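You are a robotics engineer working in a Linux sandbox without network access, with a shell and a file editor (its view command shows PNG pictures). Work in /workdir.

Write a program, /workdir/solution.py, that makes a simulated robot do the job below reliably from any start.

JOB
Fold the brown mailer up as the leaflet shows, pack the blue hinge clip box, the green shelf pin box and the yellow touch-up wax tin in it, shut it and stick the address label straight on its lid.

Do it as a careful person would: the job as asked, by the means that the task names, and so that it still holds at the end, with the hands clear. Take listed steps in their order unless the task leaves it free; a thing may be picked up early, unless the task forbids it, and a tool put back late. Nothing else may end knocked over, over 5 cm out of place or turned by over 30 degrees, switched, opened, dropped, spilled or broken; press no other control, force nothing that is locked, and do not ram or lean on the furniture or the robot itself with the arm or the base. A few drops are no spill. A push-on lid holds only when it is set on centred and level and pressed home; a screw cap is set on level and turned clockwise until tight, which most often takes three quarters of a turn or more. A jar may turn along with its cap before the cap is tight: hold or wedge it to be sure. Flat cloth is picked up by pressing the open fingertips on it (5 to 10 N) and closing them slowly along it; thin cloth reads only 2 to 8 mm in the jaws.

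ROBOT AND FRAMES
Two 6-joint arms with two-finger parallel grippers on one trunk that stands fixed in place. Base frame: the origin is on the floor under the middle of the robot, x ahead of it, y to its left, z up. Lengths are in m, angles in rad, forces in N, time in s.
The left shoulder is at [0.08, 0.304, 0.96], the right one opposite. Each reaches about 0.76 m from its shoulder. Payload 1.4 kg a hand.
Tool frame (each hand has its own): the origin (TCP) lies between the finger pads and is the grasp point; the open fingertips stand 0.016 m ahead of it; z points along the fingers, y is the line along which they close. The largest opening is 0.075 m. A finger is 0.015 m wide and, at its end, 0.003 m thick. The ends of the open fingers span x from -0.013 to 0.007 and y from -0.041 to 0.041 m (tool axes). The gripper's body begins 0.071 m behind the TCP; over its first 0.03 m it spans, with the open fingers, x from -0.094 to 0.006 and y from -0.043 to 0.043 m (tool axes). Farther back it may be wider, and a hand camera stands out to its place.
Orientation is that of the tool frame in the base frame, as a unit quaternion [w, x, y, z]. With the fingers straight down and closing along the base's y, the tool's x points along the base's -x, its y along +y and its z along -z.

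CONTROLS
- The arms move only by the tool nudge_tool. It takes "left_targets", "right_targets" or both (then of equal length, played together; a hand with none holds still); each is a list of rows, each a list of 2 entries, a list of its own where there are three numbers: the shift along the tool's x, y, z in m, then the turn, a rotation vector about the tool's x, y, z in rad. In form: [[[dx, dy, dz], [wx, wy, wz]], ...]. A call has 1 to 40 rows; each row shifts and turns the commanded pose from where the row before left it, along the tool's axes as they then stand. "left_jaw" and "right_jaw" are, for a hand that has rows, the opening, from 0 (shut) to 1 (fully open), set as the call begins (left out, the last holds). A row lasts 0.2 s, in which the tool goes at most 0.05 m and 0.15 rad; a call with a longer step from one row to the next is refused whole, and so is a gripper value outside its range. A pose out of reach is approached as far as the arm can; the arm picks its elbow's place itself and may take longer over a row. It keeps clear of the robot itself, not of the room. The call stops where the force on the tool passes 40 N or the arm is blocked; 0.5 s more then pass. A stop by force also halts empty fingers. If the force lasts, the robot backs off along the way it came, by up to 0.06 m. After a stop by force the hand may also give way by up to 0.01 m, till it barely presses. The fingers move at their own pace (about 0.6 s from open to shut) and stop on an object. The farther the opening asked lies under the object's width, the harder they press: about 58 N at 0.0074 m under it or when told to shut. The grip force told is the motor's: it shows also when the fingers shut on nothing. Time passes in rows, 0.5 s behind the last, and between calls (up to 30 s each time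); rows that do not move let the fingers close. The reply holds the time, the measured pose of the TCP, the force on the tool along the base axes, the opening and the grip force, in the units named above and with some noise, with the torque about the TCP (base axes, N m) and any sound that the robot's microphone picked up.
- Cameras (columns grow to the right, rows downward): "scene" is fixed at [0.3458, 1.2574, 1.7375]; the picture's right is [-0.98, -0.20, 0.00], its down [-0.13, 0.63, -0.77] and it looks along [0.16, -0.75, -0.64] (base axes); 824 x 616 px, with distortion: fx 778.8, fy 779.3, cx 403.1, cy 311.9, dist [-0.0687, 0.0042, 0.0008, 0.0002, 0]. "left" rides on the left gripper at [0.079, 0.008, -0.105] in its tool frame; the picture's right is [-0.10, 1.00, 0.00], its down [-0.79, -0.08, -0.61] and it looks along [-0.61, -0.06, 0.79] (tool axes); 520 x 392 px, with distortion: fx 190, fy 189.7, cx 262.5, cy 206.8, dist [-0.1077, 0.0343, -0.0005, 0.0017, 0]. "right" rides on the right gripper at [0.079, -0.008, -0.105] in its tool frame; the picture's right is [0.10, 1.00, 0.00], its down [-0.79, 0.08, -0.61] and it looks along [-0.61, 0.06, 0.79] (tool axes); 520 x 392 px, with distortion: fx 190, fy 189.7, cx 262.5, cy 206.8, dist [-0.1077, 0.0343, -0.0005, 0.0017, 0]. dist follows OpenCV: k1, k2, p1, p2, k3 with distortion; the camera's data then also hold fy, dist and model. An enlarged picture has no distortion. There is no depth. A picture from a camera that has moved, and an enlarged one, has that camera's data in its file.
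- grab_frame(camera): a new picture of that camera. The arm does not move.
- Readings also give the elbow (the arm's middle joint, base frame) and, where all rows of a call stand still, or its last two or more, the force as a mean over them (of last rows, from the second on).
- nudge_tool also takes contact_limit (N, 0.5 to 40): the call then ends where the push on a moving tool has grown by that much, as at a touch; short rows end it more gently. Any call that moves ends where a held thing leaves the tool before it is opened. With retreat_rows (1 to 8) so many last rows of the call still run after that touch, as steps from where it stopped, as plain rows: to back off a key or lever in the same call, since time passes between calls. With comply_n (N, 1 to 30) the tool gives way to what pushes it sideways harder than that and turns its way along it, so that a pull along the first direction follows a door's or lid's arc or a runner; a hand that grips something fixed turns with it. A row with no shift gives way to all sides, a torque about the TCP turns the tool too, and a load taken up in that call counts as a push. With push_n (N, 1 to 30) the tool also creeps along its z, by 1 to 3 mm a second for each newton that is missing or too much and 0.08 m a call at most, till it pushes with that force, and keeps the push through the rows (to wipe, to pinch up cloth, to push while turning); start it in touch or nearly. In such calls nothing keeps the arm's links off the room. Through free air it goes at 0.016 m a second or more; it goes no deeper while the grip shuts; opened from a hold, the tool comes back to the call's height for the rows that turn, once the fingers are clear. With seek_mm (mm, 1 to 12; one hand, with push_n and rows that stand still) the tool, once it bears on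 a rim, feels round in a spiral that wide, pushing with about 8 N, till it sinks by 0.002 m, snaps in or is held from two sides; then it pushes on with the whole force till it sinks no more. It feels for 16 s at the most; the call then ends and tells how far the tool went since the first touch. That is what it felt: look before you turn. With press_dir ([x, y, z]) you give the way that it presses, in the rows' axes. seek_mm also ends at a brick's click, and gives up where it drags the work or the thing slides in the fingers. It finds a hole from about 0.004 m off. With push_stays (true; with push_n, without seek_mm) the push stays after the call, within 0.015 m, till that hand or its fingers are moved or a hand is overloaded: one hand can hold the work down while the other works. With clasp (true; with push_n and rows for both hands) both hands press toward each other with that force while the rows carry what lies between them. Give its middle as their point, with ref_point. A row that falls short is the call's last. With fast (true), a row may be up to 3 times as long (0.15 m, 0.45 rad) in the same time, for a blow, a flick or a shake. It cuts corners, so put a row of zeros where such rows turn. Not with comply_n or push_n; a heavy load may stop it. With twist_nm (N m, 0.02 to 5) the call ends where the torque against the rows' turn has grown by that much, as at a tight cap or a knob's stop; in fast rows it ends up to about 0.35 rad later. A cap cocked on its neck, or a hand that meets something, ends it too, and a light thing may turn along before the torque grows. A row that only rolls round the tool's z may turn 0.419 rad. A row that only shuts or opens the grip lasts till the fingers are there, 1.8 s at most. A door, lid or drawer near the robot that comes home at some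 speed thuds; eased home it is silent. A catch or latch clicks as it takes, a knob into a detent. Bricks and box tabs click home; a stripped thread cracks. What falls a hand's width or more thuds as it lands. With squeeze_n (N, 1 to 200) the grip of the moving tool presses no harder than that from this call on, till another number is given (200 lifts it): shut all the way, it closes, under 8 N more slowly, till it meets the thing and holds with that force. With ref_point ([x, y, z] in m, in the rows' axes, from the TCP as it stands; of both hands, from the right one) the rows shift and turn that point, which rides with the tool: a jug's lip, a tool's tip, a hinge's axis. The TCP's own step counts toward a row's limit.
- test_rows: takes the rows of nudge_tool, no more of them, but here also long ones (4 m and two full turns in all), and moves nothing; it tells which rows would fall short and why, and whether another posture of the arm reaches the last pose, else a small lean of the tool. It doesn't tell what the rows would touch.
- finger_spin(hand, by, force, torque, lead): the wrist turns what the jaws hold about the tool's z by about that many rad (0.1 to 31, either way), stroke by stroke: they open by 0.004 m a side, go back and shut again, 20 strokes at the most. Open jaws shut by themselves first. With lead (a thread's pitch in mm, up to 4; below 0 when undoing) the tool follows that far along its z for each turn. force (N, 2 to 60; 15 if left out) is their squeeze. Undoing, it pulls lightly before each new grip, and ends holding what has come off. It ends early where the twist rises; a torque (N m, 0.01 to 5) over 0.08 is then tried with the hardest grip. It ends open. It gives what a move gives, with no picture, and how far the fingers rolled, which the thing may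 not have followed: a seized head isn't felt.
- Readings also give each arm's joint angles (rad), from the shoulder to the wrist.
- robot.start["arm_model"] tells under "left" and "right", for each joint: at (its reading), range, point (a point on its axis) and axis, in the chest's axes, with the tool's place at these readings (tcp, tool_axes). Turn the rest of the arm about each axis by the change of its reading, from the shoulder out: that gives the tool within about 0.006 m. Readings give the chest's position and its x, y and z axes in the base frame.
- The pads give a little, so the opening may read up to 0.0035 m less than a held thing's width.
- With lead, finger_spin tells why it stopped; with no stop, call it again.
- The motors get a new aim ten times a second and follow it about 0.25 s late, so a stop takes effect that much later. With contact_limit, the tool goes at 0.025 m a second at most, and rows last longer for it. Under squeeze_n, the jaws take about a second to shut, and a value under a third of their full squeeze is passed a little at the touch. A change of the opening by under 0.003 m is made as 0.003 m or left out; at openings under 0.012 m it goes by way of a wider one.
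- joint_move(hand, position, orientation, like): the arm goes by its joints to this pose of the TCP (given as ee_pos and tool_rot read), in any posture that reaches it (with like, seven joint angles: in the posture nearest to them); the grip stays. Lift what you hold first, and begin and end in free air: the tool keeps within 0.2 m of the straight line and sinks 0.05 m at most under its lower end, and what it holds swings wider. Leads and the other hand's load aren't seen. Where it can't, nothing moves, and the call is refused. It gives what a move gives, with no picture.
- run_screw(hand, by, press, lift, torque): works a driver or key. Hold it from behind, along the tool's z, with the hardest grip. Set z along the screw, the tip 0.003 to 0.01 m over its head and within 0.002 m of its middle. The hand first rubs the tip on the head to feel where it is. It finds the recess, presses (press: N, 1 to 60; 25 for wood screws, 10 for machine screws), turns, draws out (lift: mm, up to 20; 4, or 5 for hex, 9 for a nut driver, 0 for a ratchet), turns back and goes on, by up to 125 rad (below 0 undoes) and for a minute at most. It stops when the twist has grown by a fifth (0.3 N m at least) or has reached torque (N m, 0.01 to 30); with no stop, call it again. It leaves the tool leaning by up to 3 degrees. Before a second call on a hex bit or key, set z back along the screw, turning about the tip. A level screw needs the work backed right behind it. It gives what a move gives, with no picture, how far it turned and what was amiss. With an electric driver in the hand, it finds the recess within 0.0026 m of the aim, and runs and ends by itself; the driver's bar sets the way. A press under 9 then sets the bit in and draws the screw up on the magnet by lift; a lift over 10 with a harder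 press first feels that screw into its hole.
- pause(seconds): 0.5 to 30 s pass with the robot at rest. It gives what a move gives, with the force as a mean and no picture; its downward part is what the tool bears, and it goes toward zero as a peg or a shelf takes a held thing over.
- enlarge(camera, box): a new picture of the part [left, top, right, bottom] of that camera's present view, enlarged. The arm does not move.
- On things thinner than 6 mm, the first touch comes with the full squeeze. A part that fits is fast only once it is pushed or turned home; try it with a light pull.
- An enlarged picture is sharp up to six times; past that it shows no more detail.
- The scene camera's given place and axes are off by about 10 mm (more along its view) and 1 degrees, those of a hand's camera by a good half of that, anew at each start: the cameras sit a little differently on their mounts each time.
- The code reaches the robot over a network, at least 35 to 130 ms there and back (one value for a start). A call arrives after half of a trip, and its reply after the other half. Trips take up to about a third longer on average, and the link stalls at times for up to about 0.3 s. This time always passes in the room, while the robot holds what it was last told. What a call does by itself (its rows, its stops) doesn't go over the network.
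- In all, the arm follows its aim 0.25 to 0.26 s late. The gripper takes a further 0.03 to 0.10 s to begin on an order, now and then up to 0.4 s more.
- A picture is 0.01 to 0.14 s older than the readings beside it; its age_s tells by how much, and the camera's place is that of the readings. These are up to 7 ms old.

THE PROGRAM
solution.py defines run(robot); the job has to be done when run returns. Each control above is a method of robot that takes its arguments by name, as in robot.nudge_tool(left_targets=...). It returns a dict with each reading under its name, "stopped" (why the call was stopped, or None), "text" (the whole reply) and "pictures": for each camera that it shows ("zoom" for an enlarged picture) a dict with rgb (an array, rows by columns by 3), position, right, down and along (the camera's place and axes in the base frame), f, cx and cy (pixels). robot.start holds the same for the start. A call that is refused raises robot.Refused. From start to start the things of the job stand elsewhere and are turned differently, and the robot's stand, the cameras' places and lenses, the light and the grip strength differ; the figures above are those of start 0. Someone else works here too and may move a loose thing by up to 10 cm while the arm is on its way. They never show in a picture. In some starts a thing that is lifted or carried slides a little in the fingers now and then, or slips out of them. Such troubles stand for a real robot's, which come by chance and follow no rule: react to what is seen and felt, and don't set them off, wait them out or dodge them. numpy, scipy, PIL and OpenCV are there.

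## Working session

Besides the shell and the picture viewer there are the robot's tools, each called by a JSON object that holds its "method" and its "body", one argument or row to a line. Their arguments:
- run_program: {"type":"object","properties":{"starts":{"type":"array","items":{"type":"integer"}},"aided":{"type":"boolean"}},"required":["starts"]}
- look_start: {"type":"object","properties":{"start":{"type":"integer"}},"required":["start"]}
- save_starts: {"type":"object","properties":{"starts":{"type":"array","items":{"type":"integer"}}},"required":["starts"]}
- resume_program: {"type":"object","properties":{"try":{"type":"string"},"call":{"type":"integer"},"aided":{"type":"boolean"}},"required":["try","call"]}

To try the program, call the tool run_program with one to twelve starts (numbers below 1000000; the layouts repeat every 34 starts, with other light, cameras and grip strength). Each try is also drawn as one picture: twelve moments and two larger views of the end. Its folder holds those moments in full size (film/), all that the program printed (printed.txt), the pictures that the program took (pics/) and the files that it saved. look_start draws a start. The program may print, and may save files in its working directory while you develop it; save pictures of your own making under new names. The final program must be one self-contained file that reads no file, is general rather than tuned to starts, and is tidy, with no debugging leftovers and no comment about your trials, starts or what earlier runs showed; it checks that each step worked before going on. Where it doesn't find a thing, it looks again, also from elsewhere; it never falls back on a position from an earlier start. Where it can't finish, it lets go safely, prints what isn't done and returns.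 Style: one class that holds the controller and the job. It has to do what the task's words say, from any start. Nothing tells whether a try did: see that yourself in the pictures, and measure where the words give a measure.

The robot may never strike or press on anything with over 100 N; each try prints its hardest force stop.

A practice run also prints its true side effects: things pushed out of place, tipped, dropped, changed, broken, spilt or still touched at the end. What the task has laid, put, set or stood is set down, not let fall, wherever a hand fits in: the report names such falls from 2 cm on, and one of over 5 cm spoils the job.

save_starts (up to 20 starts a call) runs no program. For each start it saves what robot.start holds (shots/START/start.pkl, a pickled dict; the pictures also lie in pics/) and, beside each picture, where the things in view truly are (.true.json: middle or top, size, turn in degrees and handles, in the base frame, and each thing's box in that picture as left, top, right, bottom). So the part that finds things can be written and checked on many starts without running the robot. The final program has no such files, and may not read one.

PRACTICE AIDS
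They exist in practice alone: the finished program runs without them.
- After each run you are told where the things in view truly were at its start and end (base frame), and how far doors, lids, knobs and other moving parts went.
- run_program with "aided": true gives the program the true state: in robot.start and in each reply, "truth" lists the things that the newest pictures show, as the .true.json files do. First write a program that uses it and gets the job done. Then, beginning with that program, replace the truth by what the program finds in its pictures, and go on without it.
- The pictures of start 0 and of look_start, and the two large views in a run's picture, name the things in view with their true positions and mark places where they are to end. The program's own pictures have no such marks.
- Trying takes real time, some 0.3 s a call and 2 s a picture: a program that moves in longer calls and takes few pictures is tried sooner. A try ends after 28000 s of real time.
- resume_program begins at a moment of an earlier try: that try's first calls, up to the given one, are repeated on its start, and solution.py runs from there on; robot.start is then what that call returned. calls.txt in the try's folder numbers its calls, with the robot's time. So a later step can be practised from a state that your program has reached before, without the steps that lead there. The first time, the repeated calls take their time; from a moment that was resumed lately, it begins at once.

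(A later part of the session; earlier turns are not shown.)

```bash
cd /workdir && cat src/e_fold.py
```

```text
    # ------------------------------------------------------------ sliding the mailer

    def upright(self, hand, p, force=(0, 0, 0)):
        return self.within_reach(hand, tip_at(p, axes(-UP, [-1, 0, 0]))), np.array(force, float)

    def drag(self, points, goal, press=9):
        """Presses a fingertip of each hand on the given point of the card and moves both till the box is at the goal."""
        def at(hand, box, z, force=(0, 0, 0)):
            return self.upright(hand, apply(box, [*points[hand], z]), force)
        self.go({h: [at(h, self.box, 0.1), at(h, self.box, 0.015)] for h in HANDS}, jaws={h: 0 for h in HANDS})
        turn, shift = wrap(heading_of(goal) - heading_of(self.box)), goal[:3, 3] - self.box[:3, 3]
        stages = [pose(turn_z(turn * u) @ self.box[:3, :3], self.box[:3, 3] + shift * u) for u in np.linspace(0, 1, 6)]
        paths = {}
        for h in HANDS:
            pulls = [0.52 * press * unit(apply(b, [*points[h], 0]) - apply(a, [*points[h], 0]) + 1e-9)
                     for a, b in zip(stages, stages[1:])]
            paths[h] = [at(h, self.box, CARD, -UP * press), at(h, self.box, CARD, pulls[0] - UP * press)]
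            paths[h] += [at(h, box, CARD, pull - UP * press) for box, pull in zip(stages[1:], pulls)]
        self.go(paths, speed=0.07, still=1)
        self.settle(HANDS, 7, 2, 0.006, (1, 1, 0))
        self.box = goal
        for h in HANDS: self.log('dragged', h)
        self.go({h: [at(h, goal, CARD), at(h, goal, 0.02), at(h, goal, 0.13)] for h in HANDS}, still=1)

    # ------------------------------------------------------------ folding

    def spot(self, hand, out, y, z, toward=0, tilt=0, roll=0, force=(0, 0, 0)):
        """A fingertip's pose and force in the box frame, X counted toward the hand's own side.

        The fingers lean by tilt, inward at toward 0 and to the back at 90. Roll swings the camera outward.
        """
        flip = np.array([SIDE[hand], 1, 1])
        camera = turn_z(roll) @ [0, -1, 0] if np.isscalar(roll) else np.array(roll)
        R = axes(lean(180 - toward, tilt) * flip, camera * flip)
        return self.within_reach(hand, self.box @ tip_at(flip * [out, y, z], R)), self.box[:3, :3] @ (flip * force)

    def tip(self, hand):
        return apply(inverse(self.box) @ self.true_pose(hand), TIP) * [SIDE[hand], 1, 1]

    def lookout(self, hand):
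        return self.spot(hand, 0.13, -0.03, 0.16, 20, 22, 30)

    def shifted(self, hand, place, out=0.0, y=0.0, z=0.0):
        M = place[0] if isinstance(place, tuple) else place
        return self.within_reach(hand, pose(p=self.box[:3, :3] @ [SIDE[hand] * out, y, z]) @ M)

    def backed(self, hand, by):
        return self.arms[hand].aim @ pose(p=[0, 0, -by])

    def pressing(self, hand, out, y, toward, tilt, roll, force=(0, 0, -16)):
        """The way down to the card and the press that holds it on the bench."""
        z = CARD + 0.004 * cos_sin(tilt)[1]
        return [self.spot(hand, out, y, z + 0.012, toward, tilt, roll), self.spot(hand, out, y, z, toward, tilt, roll),
                self.spot(hand, out, y, z, toward, tilt, roll, force)]

    def unpress(self, hand):
        """Takes a pressing hand off the card; the jaws part a little, since the card may cling to their tips."""
        self.go({hand: [self.arms[hand].aim, self.backed(hand, 0.008)]}, speed=0.05)
        self.go({hand: [self.backed(hand, 0.003)]}, jaws={hand: 0.15}, still=1)

    def lift_rim(self, hand, crease, outward, width, angle, push, attitude, dwell=0, fade=0.6):
        """Presses the outer finger's pad against the rim of a flap that lies flat, and carries it up by friction."""
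        crease, outward, half = np.array(crease), np.array(outward), self.arms[hand].jaw * OPENING / 2

        def at(r, z, inward=0.0, up=0.0):
            M, force = self.spot(hand, *(crease + r * outward), z, *attitude, force=(*(-inward * outward), up))
            return M @ pose(p=[0, half * np.sign(M[2, 1]), 0]), force

        def pad():
            M = inverse(self.box) @ self.true_pose(hand)
            p = apply(M, TIP - [0, half * np.sign(M[2, 1]), 0])
            return (p[:2] * [SIDE[hand], 1] - crease) @ outward, p[2]
        self.go({hand: [at(width + 0.009, 0.012)]}, speed=0.1)
        self.go({hand: [at(width + 0.007, 0, 0, -2.5)]}, speed=0.05)
        z = np.clip(pad()[1], -0.003, 0.001)
        self.go({hand: [at(width, z, 3, -2.5), at(width, z, push + 1, -2)]}, speed=0.03)
        self.log(f'rim {np.multiply(pad(), 1e3).round(1)}', hand)
        radius = np.clip(pad()[0], width - 0.006, width + 0.006)
        self.go({hand: [at(radius * c, z + radius * s, push * (1 - fade * s), c - (1 - fade / 1.2) * push * s)
                        for c, s in map(cos_sin, np.linspace(0, angle, 7)[1:])]}, speed=0.05, still=dwell)
        self.log(f'lifted {np.multiply(pad(), 1e3).round(1)}', hand)
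        c, s = cos_sin(angle)
        self.go({hand: [at(radius * c + 0.002, z + radius * s), at(width + 0.006, z + radius * s + 0.005)]}, speed=0.1)
        self.log('left', hand)

    def hold_down(self, hand, out, y, attitude):
        path = self.pressing(hand, out, y, *attitude)
        if self.arms[hand].force.any():
            if gap(self.arms[hand].aim, path[-1][0])[0] < 0.012 and gap(self.arms[hand].aim, path[-1][0])[1] < 0.15:
                return
            self.leave(hand)
        self.go({hand: [self.shifted(hand, path[0], z=0.06)]}, jaws={hand: 0})
        self.go({hand: path}, speed=0.1)

    def fold_wall(self, wall):
        """Stands the front or the back wall up: by its left ear at first, then by pushing it far over."""
        ear = f'left {wall.split()[0]} ear'
        for _ in range(9):
            angle = self.angles[wall]
            if angle > 73:
                return
            if angle < 25 and self.angles[ear] < 11:
                self.lift_ear(wall)
            else:
                self.hold_down('right', *WALL_HOLDS[wall])
                if angle < 40 or self.angles[ear] > 6:
                    self.raise_wall(wall, ear)
                else:
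                    (self.push_back_wall if wall == 'back wall' else self.push_front_wall)()
            self.go({'left': [self.lookout('left')]}, still=1)
            self.anchor('left')
            self.track({wall: (0, 110), ear: (-10, 50)}, cameras=['left'])
        raise Unfinished(f'the {wall} does not stand')

    def lift_ear(self, wall):
        """Gives the wall's left ear a first bend, so that a finger can get under it."""
        hand, way = 'left', 1 if wall == 'back wall' else -1
        self.hold_down('right', -0.005, 0.02 * way, (-15, 25, 50) if way > 0 else (20, 25, 70))
        self.go({hand: [self.spot(hand, 0.16, 0.08 * way, 0.05, 0, 13, 0)]}, jaws={hand: 0.5})
        self.lift_rim(hand, (EAR_X, 0.08 * way), (1, 0), 0.0523, 48, 5, (0, 13, 0), 3)
        self.go({hand: [self.spot(hand, 0.17, 0.08 * way, 0.07, 0, 13, 0)]})

    def ear_grip(self, hand, wall, angle, ear, slant):
        """The pose in which the jaws pinch the wall's ear at these fold angles, slanting toward the wall's crease."""
        flip, way = np.array([SIDE[hand], 1, 1]), -1 if wall == 'front wall' else 1
        (c, s), (ce, se), (cs, ss) = cos_sin(angle), cos_sin(ear), cos_sin(slant)
        radial = np.array([0, way * c, s])
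        outward = np.array([ce, -way * s * se, c * se])
        R = axes(-(cs * outward + ss * radial) * flip, way * (ss * outward - cs * radial) * flip)
        p = np.array([EAR_X, way * WALL_Y, CARD / 2]) + 0.031 * radial + 0.035 * outward
        return self.box @ tip_at(p * flip, R, np.array([-0.002, 0, 0.006]))

    def follow(self, hand, poses, **options):
        """Goes through the poses, taking the path up again where loose card has slipped in the jaws."""
        if not self.go({hand: poses}, **options):
            self.go({hand: poses[-1:]}, **options)

    def raise_wall(self, wall, ear):
        """Takes the ear between the jaws, turns the wall up by it and bends the ear back into the wall's plane."""
        hand, angle, (*stages, rest) = 'left', self.angles[wall], WALL_STAGES[wall]
        if angle > 25:
            stages = [(angle, self.angles[ear] + 5, rest[2])] + [s for s in stages if s[0] > 80]
        grip = self.ear_grip(hand, wall, *stages[0])
        before = grip @ pose(p=[0, 0, -0.04]) if angle > 25 else self.shifted(hand, grip, 0.048)
        self.go({hand: [self.shifted(hand, before, 0.012, 0, 0.04)]}, jaws={hand: 0.3})
        self.go({hand: [before]}, speed=0.1)
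        self.go({hand: [grip]}, speed=0.06)
        self.go({}, jaws={hand: 0}, still=6, squeeze_n=20)
        for a, b in zip(stages, stages[1:]):
            self.follow(hand, [self.ear_grip(hand, wall, *u) for u in np.linspace(a, b, 5)[1:]])
        self.wait(9)
        self.log('dwelt', hand)
        self.follow(hand, [self.ear_grip(hand, wall, *u) for u in np.linspace(stages[-1], rest, 4)[1:]])
        self.go({}, jaws={hand: 0.35}, still=2, squeeze_n=200)
        self.go({hand: [self.backed(hand, 0.04), self.shifted(hand, self.backed(hand, 0.04), z=0.04),
                        self.spot(hand, 0.18, -0.03, 0.14, 10, 25, 10)]})
        self.angles.update({wall: 52, ear: 0})

    def overbend(self, hand, at, start, angle, stiffness, dwell=8):
        """Pushes a flap from its start far beyond where it is to rest, and keeps it there till the crease has set."""
        for a0, a1 in zip(*(lambda a: (a, a[1:]))(np.linspace(start, angle, 4))):
            self.go({hand: [at(a, push=stiffness * min(a - start, 70)) for a in np.linspace(a0, a1, 5)[1:]]}, speed=0.06)
            self.log(f'push {a1:.0f}', hand)
        self.settle([hand], 110 * stiffness)
        self.log('settled', hand)
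        self.wait(dwell)
        self.log('dwelt', hand)
        self.go({hand: [at(a, push=stiffness * p) for a, p in ((angle - 20, 35), (angle - 45, 7))]}, speed=0.08)

    def push_back_wall(self, angle=148):
        hand, start = 'left', self.angles['back wall']

        def at(a, off=0.0, out=None, push=0.0):
            (c, s), u = cos_sin(a), np.clip((a - 70) / 70, 0, 1)
            y, z = WALL_Y + 0.046 * c + (off + 0.007) * s, CARD / 2 + 0.046 * s - (off + 0.007) * c
            return self.spot(hand, out or 0.082 - 0.012 * u, y, z, -8, 63 - 23 * u, 0, (0, -push * s, push * c))
        first = at(start, 0.012, 0.17)
        self.go({hand: [self.shifted(hand, first, z=z) for z in (0.06, 0)]}, jaws={hand: 0})
        self.go({hand: [at(start, 0.012)]}, speed=0.07)
        self.overbend(hand, at, start, angle, 0.075)
        last = at(88, 0.015, 0.17)
        self.go({hand: [at(88, 0.015), last, self.shifted(hand, last, z=0.07)]})
        self.angles['back wall'] = 85

    def push_front_wall(self, angle=148):
        hand, start = 'left', self.angles['front wall']

        def at(a, off=0.0, push=0.0):
            c, s = cos_sin(a)
            y = WALL_Y + max(0.046 * c + 0.007 * s, 0.0585 * c + 0.003) if a < 90 else WALL_Y + 0.046 * c + 0.007 * s
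            return self.spot(hand, 0.05, -y - off, max(CARD / 2 + 0.046 * s - 0.007 * c, 0.004),
                             *scheduled(FRONT_PUSH, a), (0, push * max(s, c), push * c))
        first = at(start, 0.012)
        self.go({hand: [self.shifted(hand, first, z=0.05)]}, jaws={hand: 0})
        self.go({hand: [first]}, speed=0.1)
        self.log('behind', hand)
        self.overbend(hand, at, start, angle, 0.07)
        last = at(88, 0.015)
        self.go({hand: [last, self.shifted(hand, last, 0.03, 0, 0.06)]})
        self.angles['front wall'] = 85

    def squeeze_flap(self, hand, place, rows, sweep=True):
        """Slides the parted jaws in astride a panel, sweeping its flap along, and squeezes the flap flat to the panel.

        place(past, across, push) is the fingertips' pose so far past the crease and so far to the side it folds to.
        """
        opening = 0.038
        inside = opening / 2 - 0.004
        first = -0.02 - opening / 2 if sweep else inside
        self.go({hand: [self.shifted(hand, place(-0.06, first, 0), z=z) for z in (0.06, 0.009)]}, jaws={hand: opening / OPENING})
        self.go({hand: [place(*u) for u in ((-0.042, first, 0), (-0.038, 0, 0), (-0.025, inside, 1), (-0.005, inside, 2),
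                                            (0.015, inside, 2.5))]}, speed=0.06, still=1)
        self.settle([hand], 6, close=0.003)
        self.log('deep', hand)
        self.go({hand: [place(0.015, 0.004, 1.5)]}, speed=0.02, jaws={hand: 0}, still=rows, squeeze_n=15)
        self.log(f'shut {self.reading[hand + "_gripper_width"]}', hand)
        out = [place(past, inside, 0) for past in (0.005, -0.035, -0.055)]
        self.go({hand: out[:2] + [self.shifted(hand, out[2], z=z) for z in (0.034, 0.07)]}, speed=0.1,
                jaws={hand: opening / OPENING}, squeeze_n=200)

    def squeeze_ear(self, hand, end, rows):
        name, way = f'{hand} {end} ear', 1 if end == 'back' else -1

        def place(past, across, push):
            return self.spot(hand, EAR_X - past, way * (WALL_Y - across), 0.026, 0, *((44, -87) if way > 0 else (38, -82)),
                             (-push, 0, 0))
        self.squeeze_flap(hand, place, rows, self.angles[name] < 40)
        self.angles[name] = 86

    def fold_ears(self, hand):
        for end in ('back', 'front'):
            name, rows = f'{hand} {end} ear', 6
            for _ in range(4):
                if self.angles[name] > 77:
                    break
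                self.hold_down(OTHER[hand], 0.045, 0, (10, 23, 88))
                self.squeeze_ear(hand, end, rows)
                self.go({hand: [self.lookout(hand)]}, still=1)
                self.track({name: (-10, 120), f'{end} wall': (50, 100)}, cameras=[hand])
                rows += 10
            else:
                raise Unfinished(f'the {name} does not stay in')
        self.leave(OTHER[hand])

    def astride(self, hand, out, z, tilt, slant, force=(0, 0, 0), y=-0.008, half=0.0):
        """A pose whose jaws close across the side wall. The point given lies half outside of their middle."""
        (c, s), (cs, ss) = cos_sin(tilt), cos_sin(slant)
        toward, total = np.degrees(np.arctan2(ss, s * cs)), np.degrees(np.arccos(c * cs))
        return self.spot(hand, out - half * c, y, z + half * s, toward, total, 0, force)

    def lift_side(self, hand):
        self.go({hand: [self.spot(hand, 0.215, 0, 0.1, 0, 13, 0)]}, jaws={hand: 0.5})
        self.lift_rim(hand, ((TOP_X + INNER_X) / 2, 0), (1, 0), 0.06, 62, 7.5, (0, 13, 0), 6, 0.2)
        self.go({hand: [self.spot(hand, 0.225, 0, 0.1, 0, 13, 0)]})

    def raise_side(self, hand):
        """Takes the inner wall between the jaws and draws the side up by it, so that the outer wall's crease sets."""
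        def at(outer, inner, off=0.0, up=0.0, push=0.0):
            (c, s), (ci, si) = cos_sin(outer), cos_sin(inner)
            return self.astride(hand, OUTER_X + 0.0626 * c + 0.035 * ci + off, CARD / 2 + 0.0626 * s + 0.035 * si + up,
                                90 - inner, 15, (-push * s, 0, 0), -0.02)
        self.go({hand: [at(0, 42, 0.055, 0.07)]}, jaws={hand: 0.4})
        self.go({hand: [at(0, 42, 0.052, -0.008), at(0, 42, 0.02, -0.008), at(4, 42, -0.005, -0.003)]}, speed=0.07)
        self.log('around', hand)
        self.go({hand: [at(6, 44)]}, jaws={hand: 0}, still=6, squeeze_n=20)
        self.log(f'shut {self.reading[hand + "_gripper_width"]}', hand)
        self.follow(hand, [at(*u, push=2.2) for u in np.linspace((6, 44), (88, 92), 7)[1:]], speed=0.1)
        self.wait(8)
        self.log('dwelt', hand)
        self.follow(hand, [at(*u) for u in np.linspace((88, 92), (56, 66), 4)[1:]], speed=0.1)
        self.go({}, jaws={hand: 0.35}, still=2, squeeze_n=200)
        self.go({hand: [self.backed(hand, 0.05), self.shifted(hand, self.backed(hand, 0.05), z=0.03)]})

    def roll_side(self, hand):
        """One finger backs the outer wall while the other rolls the inner wall over; then the palm presses its tabs home."""
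        opening, face, foot, clicks = 0.048, OUTER_X + CARD / 2, 0.09, self.clicks

        def at(out, z, tilt, slant, force=(0, 0, 0), half=opening / 2):
            return self.astride(hand, out, z, tilt, slant, force, np.interp(slant, (25, 50), (-0.008, 0.026)), half)

        def palm(z, rub, push):
            M, force = at(foot, z, 0, 50, (7, 0, -rub), -0.009)
            return M, np.r_[force - UP * push, np.cross(M[:3, :3] @ (PALM_EDGE - TIP), -UP * push)]
        self.go({hand: [at(0.235, 0.15, 45, 10), at(0.235, 0.03, 45, 10)]}, jaws={hand: opening / OPENING})
        self.go({hand: [at(0.19, 0.03, 45, 20, (-1, 0, 0)), at(0.135, 0.042, 45, 36, (-2, 0, 0))]}, speed=0.07)
        self.log('over', hand)
        self.follow(hand, [at(face, 0.04, 45, 42, (-3, 0, -1))], speed=0.05, still=1)
        self.follow(hand, [at(face, *u, (-2.5, 0, -1.5)) for u in ((0.038, 30, 46), (0.036, 15, 49), (0.036, 0, 50))],
                    speed=0.04, still=1)
        self.log('rolled', hand)
        self.follow(hand, [at(face, 0.03, 0, 50, (0, 0, -1), 0.005)], speed=0.02, jaws={hand: 0}, still=7, squeeze_n=35)
        self.log(f'shut {self.reading[hand + "_gripper_width"]} {self.reading[hand + "_grasp_force"]}', hand)
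        self.go({hand: [at(face, 0.03, 0, 50, (6, 0, -1), 0.005)]})
        self.follow(hand, [palm(0.03, 1, 0)], speed=0.02, jaws={hand: 0.24}, still=1, squeeze_n=200)
        self.follow(hand, [palm(0.015, 4, 2)], speed=0.02, still=1)
        self.log('rubbed', hand)
        for push in (8, 14, 19):
            if self.clicks - clicks >= 2 or not self.go({hand: [palm(0.013, 3, push)]}, speed=0.02, still=2):
                break
            self.log(f'palm {push}', hand)
        self.shot()
        self.follow(hand, [at(face, 0.014, 0, 50, half=0.005)], jaws={hand: 0.4}, still=2)
        self.go({hand: [at(face, 0.08, 0, 45, half=0.005)]}, speed=0.12)
        return self.clicks - clicks >= 2

    def seat_tabs(self, hand):
        """Presses on the rolled wall's top, harder and harder, till both of its tabs have clicked home."""
        def at(z, push=0):
            return self.spot(hand, 0.094, 0, z, 0, 5, 85, (0, 0, -push))
        self.go({hand: [at(0.12), at(0.08)]}, jaws={hand: 0.5}, still=1)
        self.settle([hand], 3, 1)
        clicks = self.clicks
        for push in (3, 12, 19, 25, 31):
            self.go({hand: [at(0.063, push)]}, speed=0.03, still=2)
            self.log(f'seat {push}', hand)
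            if self.clicks - clicks >= 2 and push > 15:
                break
        self.go({hand: [at(0.063), at(0.09)]})
        return self.clicks - clicks >= 2

    def fold_side(self, hand):
        outer, top, inner = (f'{hand} {part}' for part in ('outer wall', 'wall top', 'inner wall'))
        for _ in range(9):
            if self.angles[outer] > 78:
                self.leave(OTHER[hand])
                if self.seat_tabs(hand):
                    self.angles.update({outer: 90, top: 85, inner: 95, 'front wall': 88, 'back wall': 88,
                                        f'{hand} front ear': 90, f'{hand} back ear': 90})
                    return self.go({hand: [self.lookout(hand)]})
                guesses = [(90, 72, 108), (50, 42, 63)]
            else:
                self.hold_down(OTHER[hand], 0.015, -0.01, (60, 29, 0))
                if self.angles[outer] > 30:
                    self.roll_side(hand)
                    guesses = [(90, 72, 108), (50, 42, 63), (45, 3, 9)]
                elif self.angles[outer] + self.angles[top] + self.angles[inner] > 7:
                    self.raise_side(hand)
                    guesses = [(47, 3, 9), (20, 3, 9), (0, 3, 7)]
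                else:
                    self.lift_side(hand)
                    guesses = [(0, 3, 7)]
            self.go({hand: [self.lookout(hand)]}, still=1)
            self.anchor(hand)
            self.recognise([dict(zip((outer, top, inner), guess)) for guess in guesses], {outer: 10, top: 3, inner: 10}, [hand])
        raise Unfinished(f'the {hand} side wall is not locked')

    def slide(self, goal):
        """Takes the front wall between the jaws and slides the box to the goal."""
        hand = 'left' if goal[1, 3] + self.box[1, 3] > 0 else 'right'

        def at(z):
            return self.spot(hand, 0.045, -WALL_Y - 0.003, z, 0, 12, 90)
        self.go({hand: [at(0.12), at(0.08)]}, jaws={hand: 0.45})
        self.go({hand: [at(0.036)]}, speed=0.1)
        self.go({}, jaws={hand: 0}, still=6, squeeze_n=20)
        start, path = self.box, []
        for u in np.linspace(0, 1, 5)[1:]:
            self.box = between(start, goal, u)
            path.append(at(0.036))
        self.follow(hand, path, speed=0.1, still=1)
        self.log('slid', hand)
        self.go({}, jaws={hand: 0.45}, still=2, squeeze_n=200)
        self.go({hand: [at(0.1), self.lookout(hand)], OTHER[hand]: [self.lookout(OTHER[hand])] * 2}, still=1)
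        self.track()

    def leave(self, hand):
        self.unpress(hand)
        self.go({hand: [self.backed(hand, 0.07), self.lookout(hand)]}, still=1)
```

```bash
cd /workdir && cat src/f_shut.py src/z_dev.py e2.py mk; ls runs | tail -5
```

```text
    # ------------------------------------------------------------ shutting

    def pinch(self, hand, above, grip, jaw=0.45, squeeze=20):
        self.go({hand: above}, jaws={hand: jaw})
        self.go({hand: [grip]}, speed=0.08)
        self.go({}, jaws={hand: 0}, still=6, squeeze_n=squeeze)

    def let_go(self, hand, away, jaw=0.45):
        self.go({hand: [self.arms[hand].aim]})
        self.go({}, jaws={hand: jaw}, still=2, squeeze_n=200)
        self.go({hand: away}, still=1)

    def hold_side(self, hand):
        """Takes the locked side wall between the jaws and presses the box down by it."""
        def at(z, y=-0.02, force=(0, 0, 0)):
            return self.astride(hand, 0.095, z, 0, 38, force, y)
        self.pinch(hand, [at(0.13, -0.05), at(0.08)], at(0.036), squeeze=40)
        self.go({hand: [at(0.036, force=(0, 0, -13))]})

    def on_lid(self, along, ahead, lid=None):
        """The Y and Z of the point so far along the lid from its crease and so far ahead of it."""
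        (cw, sw), lid = cos_sin(self.angles['back wall']), self.angles['lid'] if lid is None else lid
        c, s = cos_sin(self.angles['back wall'] + lid)
        return WALL_Y + WALL_SPAN * cw + along * c - ahead * s, CARD / 2 + WALL_SPAN * sw + along * s + ahead * c

    def fold_wing(self, hand, dwell):
        """Turns the lid's wing forward between the jaws, then pushes it on with the outer finger till it is nearly flat."""
        name, half = f'{hand} wing', 0.014

        def held(angle, r=0.024):
            c, s = cos_sin(angle)
            return self.spot(hand, WING_X + r * c, *self.on_lid(0.06, r * s), angle, 52, 90 - angle)

        def pushed(angle, push=0.0, off=0.0):
            c, s = cos_sin(angle)
            return self.spot(hand, WING_X + 0.034 * c + (0.002 + off) * s - half,
                             *self.on_lid(0.06, 0.034 * s - (0.002 + off) * c, np.interp(angle, (100, 150), (0, -6))),
                             90, 52, 0, (-push * s, -push * c, 0))
        start = self.angles[name]
        if start < 60:
            self.pinch(hand, [self.shifted(hand, held(start, 0.075), z=z) for z in (0.06, 0.015)], held(start), 0.5)
            self.log('pinched', hand)
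            self.follow(hand, [held(angle) for angle in np.linspace(start, 92, 7)[1:]])
            self.log('turned', hand)
        else:
            self.go({hand: [self.shifted(hand, pushed(start, 0, 0.008), 0, y, z) for y, z in ((-0.06, 0.04), (-0.04, 0), (0, 0))]},
                    jaws={hand: 2 * half / OPENING})
        self.follow(hand, [pushed(92, 1)], speed=0.03, jaws={hand: 2 * half / OPENING}, still=2, squeeze_n=200)
        self.overbend(hand, pushed, 92, 157, 0.05, dwell)
        self.go({hand: [pushed(85), self.shifted(hand, pushed(85), 0, -0.05, 0.01)]}, speed=0.1)
        self.angles[name] = 88

    def across_lid(self, hand, y, z, pitch, force=(0, 0, 0), back=0.0):
        """A pose whose jaws close across the lid's far edge. The point given lies so far back of their middle."""
        s, (c, sn) = SIDE[hand], cos_sin(pitch)
        R = rexp([np.radians(pitch), 0, 0]) @ axes(lean(180, 30) * [s, 1, 1], [s, 0, 0])
        M = self.box @ tip_at([s * 0.025, y - back * c, z - back * sn], R)
        return self.within_reach(hand, M), self.box[:3, :3] @ force

    def fold_tuck(self, hand):
        """Turns the tuck flap forward between the jaws, then pushes it on with the upper finger."""
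        half, lean = 0.012, 14

        def held(angle, lid, r=0.034, push=0.0):
            c, s = cos_sin(angle)
            return self.across_lid(hand, *self.on_lid(LID_SPAN + r * c, r * s, lid), max(angle + lid, 8), (0, push, 0))

        def pushed(angle, push=0.0):
            c, s = cos_sin(angle)
            return self.across_lid(hand, *self.on_lid(LID_SPAN + 0.038 * c + 0.002 * s, 0.038 * s - 0.002 * c, lean),
                                   np.interp(angle, (60, 90), (72, 55)), (0, np.interp(angle, (60, 120), (0.1, 0.55)) * push, -push), half)
        start, lid = self.angles['tuck flap'], self.angles['lid']
        self.pinch(hand, [held(start, lid, 0.075)], held(start, lid), 0.5, 30)
        self.log('pinched', hand)
        self.follow(hand, [held(angle, 0, push=angle / 70) for angle in np.linspace(start, 75, 6)[1:]])
        self.log('turned', hand)
        self.wait(7)
        self.follow(hand, [held(60, lean, 0.038)], speed=0.04, still=1)
        self.log('leant', hand)
        self.follow(hand, [pushed(61, 1.5)], speed=0.02, jaws={hand: 2 * half / OPENING}, still=1, squeeze_n=200)
        self.log('opened', hand)
        for angles in ((70, 80, 90), (100, 110, 115)):
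            self.go({hand: [pushed(angle, np.interp(angle, (60, 80, 115), (2, 5, 7.5))) for angle in angles]}, speed=0.04, still=1)
            self.log(f'push {angles[-1]}', hand)
        self.wait(4)
        self.go({hand: [pushed(100, 2), pushed(65), self.shifted(hand, pushed(60), 0.02, -0.04, 0.02)]}, speed=0.1)
        self.angles.update({'tuck flap': 68, 'lid': 4})

    def close_lid(self, hand):
        """Carries the lid down with the tuck flap bent far in between the parted jaws, then presses the lid home."""
        opening = 0.038

        def wedged(lid, depth, pitch, push=0.0, turn=0.0):
            c, s = cos_sin(lid)
            return self.across_lid(hand, *self.on_lid(LID_SPAN - depth, 0.034, lid), pitch,
                                   (0, push * s - turn * c, -push * c - turn * s), -opening / 2)

        def pressed(lid, pitch, push, half):
            c, s = cos_sin(lid)
            return self.across_lid(hand, *self.on_lid(0.068, -0.002, lid), pitch, (0, -push * c, -push * s), half)
        lid = self.angles['lid']
        self.go({hand: [wedged(lid, -0.06, 12)]}, jaws={hand: opening / OPENING})
        self.go({hand: [wedged(lid, -0.03, 12), wedged(lid + 5, 0, 12, 3), wedged(lid + 12, 0.017, 12, 5.5)]}, speed=0.05, still=1)
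        self.log('wedged', hand); self.shot((0,0,0.1),0.2)
        for lids in ((24, 32), (41, 50), (59, 68)):
            self.go({hand: [wedged(lid, 0.018, 0.55 * lid, 5.5, 1.8) for lid in lids]}, speed=0.05, still=1)
            self.log('moved', hand)
            self.settle([hand], 7, close=0.003)
            self.log(f'lid {lids[-1]}', hand)
        self.shot((0,0,0.1),0.2)
        self.go({hand: [pressed(69, 20, 2, 0.022)]}, speed=0.04)
        self.go({hand: [pressed(71, 12, 2.5, 0.032)]}, speed=0.02, jaws={hand: 0.064 / OPENING}, still=1)
        self.log('in', hand)
        self.go({hand: [pressed(80, 10, 5, 0.032), pressed(90, 8, 8, 0.032), pressed(90, 8, 14, 0.032)]}, speed=0.04, still=2)
        self.log('down', hand)
        self.wait(8)
        self.go({hand: [pressed(90, 8, 0, 0.032), self.shifted(hand, pressed(90, 8, 0, 0.032), z=0.09)]}, speed=0.1)

import pickle,base64,zlib,time
np.set_printoptions(precision=4,suppress=True,linewidth=200)
def fm(v,n=0): return '['+' '.join(f'{x:.{n}f}' for x in v)+']'
SHORT=lambda k:''.join(w[0] for w in k.split()) if ' ' in k else k
REC=[]
class Dev(MailerJob):
    def __init__(s,robot,ck=None):
        s.n=0; s.truth={}; s.warned=None; s.clicks=0
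        if ck is None: super().__init__(robot)
        else:
            s.__dict__.update(pickle.loads(zlib.decompress(base64.b64decode(ck)))); s.robot=robot; s.angles={**dict.fromkeys(NAMES[1:],0.0),**s.angles}
            for a in s.arms.values(): a.force=np.pad(a.force,(0,6-len(a.force)))
        s.take(robot.start)
    def take(s,r):
        for t in r.get('truth',[]): s.truth[t['name'].replace('brown mailer ','').replace('lid wing','wing')]=dict(t,n=s.n)
    def call(s,control,**a):
        try: r=super().call(control,**a)
        except s.robot.Refused as e:
            print('   REFUSED',s.n,control,str(e)[:200]); raise
        s.n+=1; s.take(r)
        REC.append(dict(n=s.n,control=control,**{h:dict(q=s.read_joints(h),qd=s.arms[h].q-s.arms[h].offset,lag=s.arms[h].lag.copy(),sent=s.arms[h].sent,F=s.arms[h].force,read=s.read_pose(h),f=s.reading[h+'_force']) for h in HANDS}))
        if control in('nudge_tool','joint_move','pause'):
            ex=[l for l in r['text'].split('\n') if l and not l.startswith(('t:','left_','right_','stops so far','chest','left joints','right joints'))]
            if ex: print('   !!',s.n,' | '.join(ex)[:260])
        for c,p in (r.get('pictures') or {}).items():
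            cam=a.get('camera',c); cv2.imwrite(f'p{s.n:03d}_{cam}.png',p['rgb'][:,:,::-1])
            v=s.view_of(cam,p)
            pickle.dump(dict({k:x for k,x in p.items() if k!='rgb'},cam=cam,prior=v.prior,q=getattr(v,'q',None),truth=s.truth,n=s.n,box=s.box,angles=s.angles),open(f'p{s.n:03d}_{cam}.pkl','wb'))
        return r
    def command_for(s,hand,aim,force):
        M=super().command_for(hand,aim,force); arm=s.arms[hand]; e=gap(forward(arm.model,arm.q)[0],aim)
        if (e[0]>0.002 or e[1]>0.02) and s.warned!=(s.n,hand): s.warned=(s.n,hand); print('   IK',s.n+1,hand,fm(e,3),fm(arm.q,2))
        return M
    def track(s,*a,**k):
        f=super().track(*a,**k); free=(a[0] if a else k.get('free')) or {}
        print(f"{s.n:3d} track {f.score:.2f} n{f.count:.0f}",' '.join(f'{SHORT(n)}:{f.angles.get(n,0):.0f}' for n in free),'|',s.state()); return f
    def recognise(s,g,free,*a,**k):
        f=super().recognise(g,free,*a,**k); print(f"{s.n:3d} recog {f.score:.2f} n{f.count:.0f}",' '.join(f'{SHORT(n)}:{f.angles.get(n,0):.0f}' for n in free),'|',s.state()); return f
    def peek(s,h='left'): s.look(h); s.log('peek')
    def checkpoint(s,name):
        d={k:v for k,v in s.__dict__.items() if k not in('robot','survey','sightings','views')}; d['survey']=[]; d['sightings']=[]
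        d['reading']={k:v for k,v in s.reading.items() if k not in('pictures','truth')}
        pickle.dump(d,open(f'ck_{name}.pkl','wb')); print(f'== {name} call {s.n} t={s.reading["t"]:.0f}')
    def tbox(s):
        m=s.truth['brown mailer']; return on_bench(*m['centre'][:2],m['yaw'])
    def now(s,n): return s.truth[n]['now']
    def changed(s,k,v):
        if abs(v-s.__dict__.setdefault('shown',{}).get(k,0))<1.5: return False
        s.shown[k]=v; return True
    def state(s):
        if 'brown mailer' not in s.truth: return ''
        m=s.truth['brown mailer']; D=inverse(s.box)@s.tbox()
        return ' '.join(f"{SHORT(k)}={t['now']:.0f}" for k,t in sorted(s.truth.items()) if 'now' in t and s.changed(k,t['now']))+f" dbox{fm([*D[:2,3]*1e3,heading_of(D)])}"+(f" tilt{m['tilt']}" if m['tilt'] else '')
    def log(s,tag,h=None):
        o=''
        if h:
            arm=s.arms[h]; M=s.true_pose(h); tip=apply(inverse(s.box)@M,TIP); c=apply(inverse(s.box)@arm.aim,TIP)
            F=s.felt(h)
            o=f"{h[0]} tip{fm(tip*1e3)} err{fm((tip-c)*1e3)} F{fm(s.box[:3,:3].T@F)}"
        print(f"{s.n:3d} {tag} {o}",s.state())
    def shot(s,p=(0,0,0.04),half=0.16):
        c=s.scene_pic; d=apply(s.box,p)-c['position']; z=d@c['along']; u=c['cx']+c['f']*(d@c['right'])/z; v=c['cy']+c['f']*(d@c['down'])/z; k=half*c['f']/z
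        u=np.clip(u,k*1.33,823-k*1.33); v=np.clip(v,k,615-k)
        return s.call('enlarge',camera='scene',box=[int(b) for b in (u-k*1.33,v-k,u+k*1.33,v+k)])
def make(robot):
    d=Dev(robot,CK)
    if CK is None: d.scene_pic={k:v for k,v in robot.start['pictures']['scene'].items() if k!='rgb'}
    return d
def run(robot):
    d=make(robot)
    d.hold_side('right'); d.fold_wing('left',6); d.go({'left':[d.lookout('left')]},still=1); d.peek('left')
    d.let_go('right',[d.backed('right',0.06),d.lookout('right')]); d.track()
    d.hold_side('left'); d.fold_wing('right',6); d.go({'right':[d.lookout('right')]},still=1); d.peek('right'); d.angles.update({k:d.now(k) for k in ('lid','left wing','right wing')}); d.track(cameras=['right'])
    h='right'; d.go({h:[d.spot(h,0.1,-0.03,0.24,45,35,50)]}); d.fold_tuck(h); d.go({'right':[d.lookout('right')]},still=1); d.peek('right')
    d.let_go('left',[d.backed('left',0.06),d.spot('left',0.25,-0.01,0.16,20,22,30)]); d.peek('left')
    d.angles.update({k:d.now(k) for k in ('lid','tuck flap')}); d.track()
    d.checkpoint('flaps')
    d.go({h:[d.spot(h,0.1,-0.03,0.24,45,35,50)]}); d.close_lid(h); d.go({'right':[d.lookout('right')]},still=1); d.peek('right'); d.shot((0,0,0.1),0.2); d.wait(10); d.peek('right')
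#!/usr/bin/env python3
# ./mk exp.py [RUNNUMBER CHECKPOINT]
import sys,glob,pickle,base64,zlib,py_compile
src=''.join(open(f).read() for f in sorted(glob.glob('/workdir/src/[a-x]_*.py')))+open('/workdir/src/z_dev.py').read()
ck=None
if len(sys.argv)>2:
    d=glob.glob(f'/workdir/runs/{int(sys.argv[2]):03d}_*')[0]; f=glob.glob(f'{d}/**/ck_{sys.argv[3]}.pkl',recursive=True)[0]; b=open(f,'rb').read()
    ck=base64.b64encode(zlib.compress(b)).decode(); print('resume',d.split('/')[-1],'call',pickle.loads(b)['n'])
open('/workdir/solution.py','w').write(src+f'CK={ck!r}\n'+open(sys.argv[1]).read()); py_compile.compile('/workdir/solution.py',doraise=True)
064_start32
065_start32
066_start32
067_start32
068_start32
```

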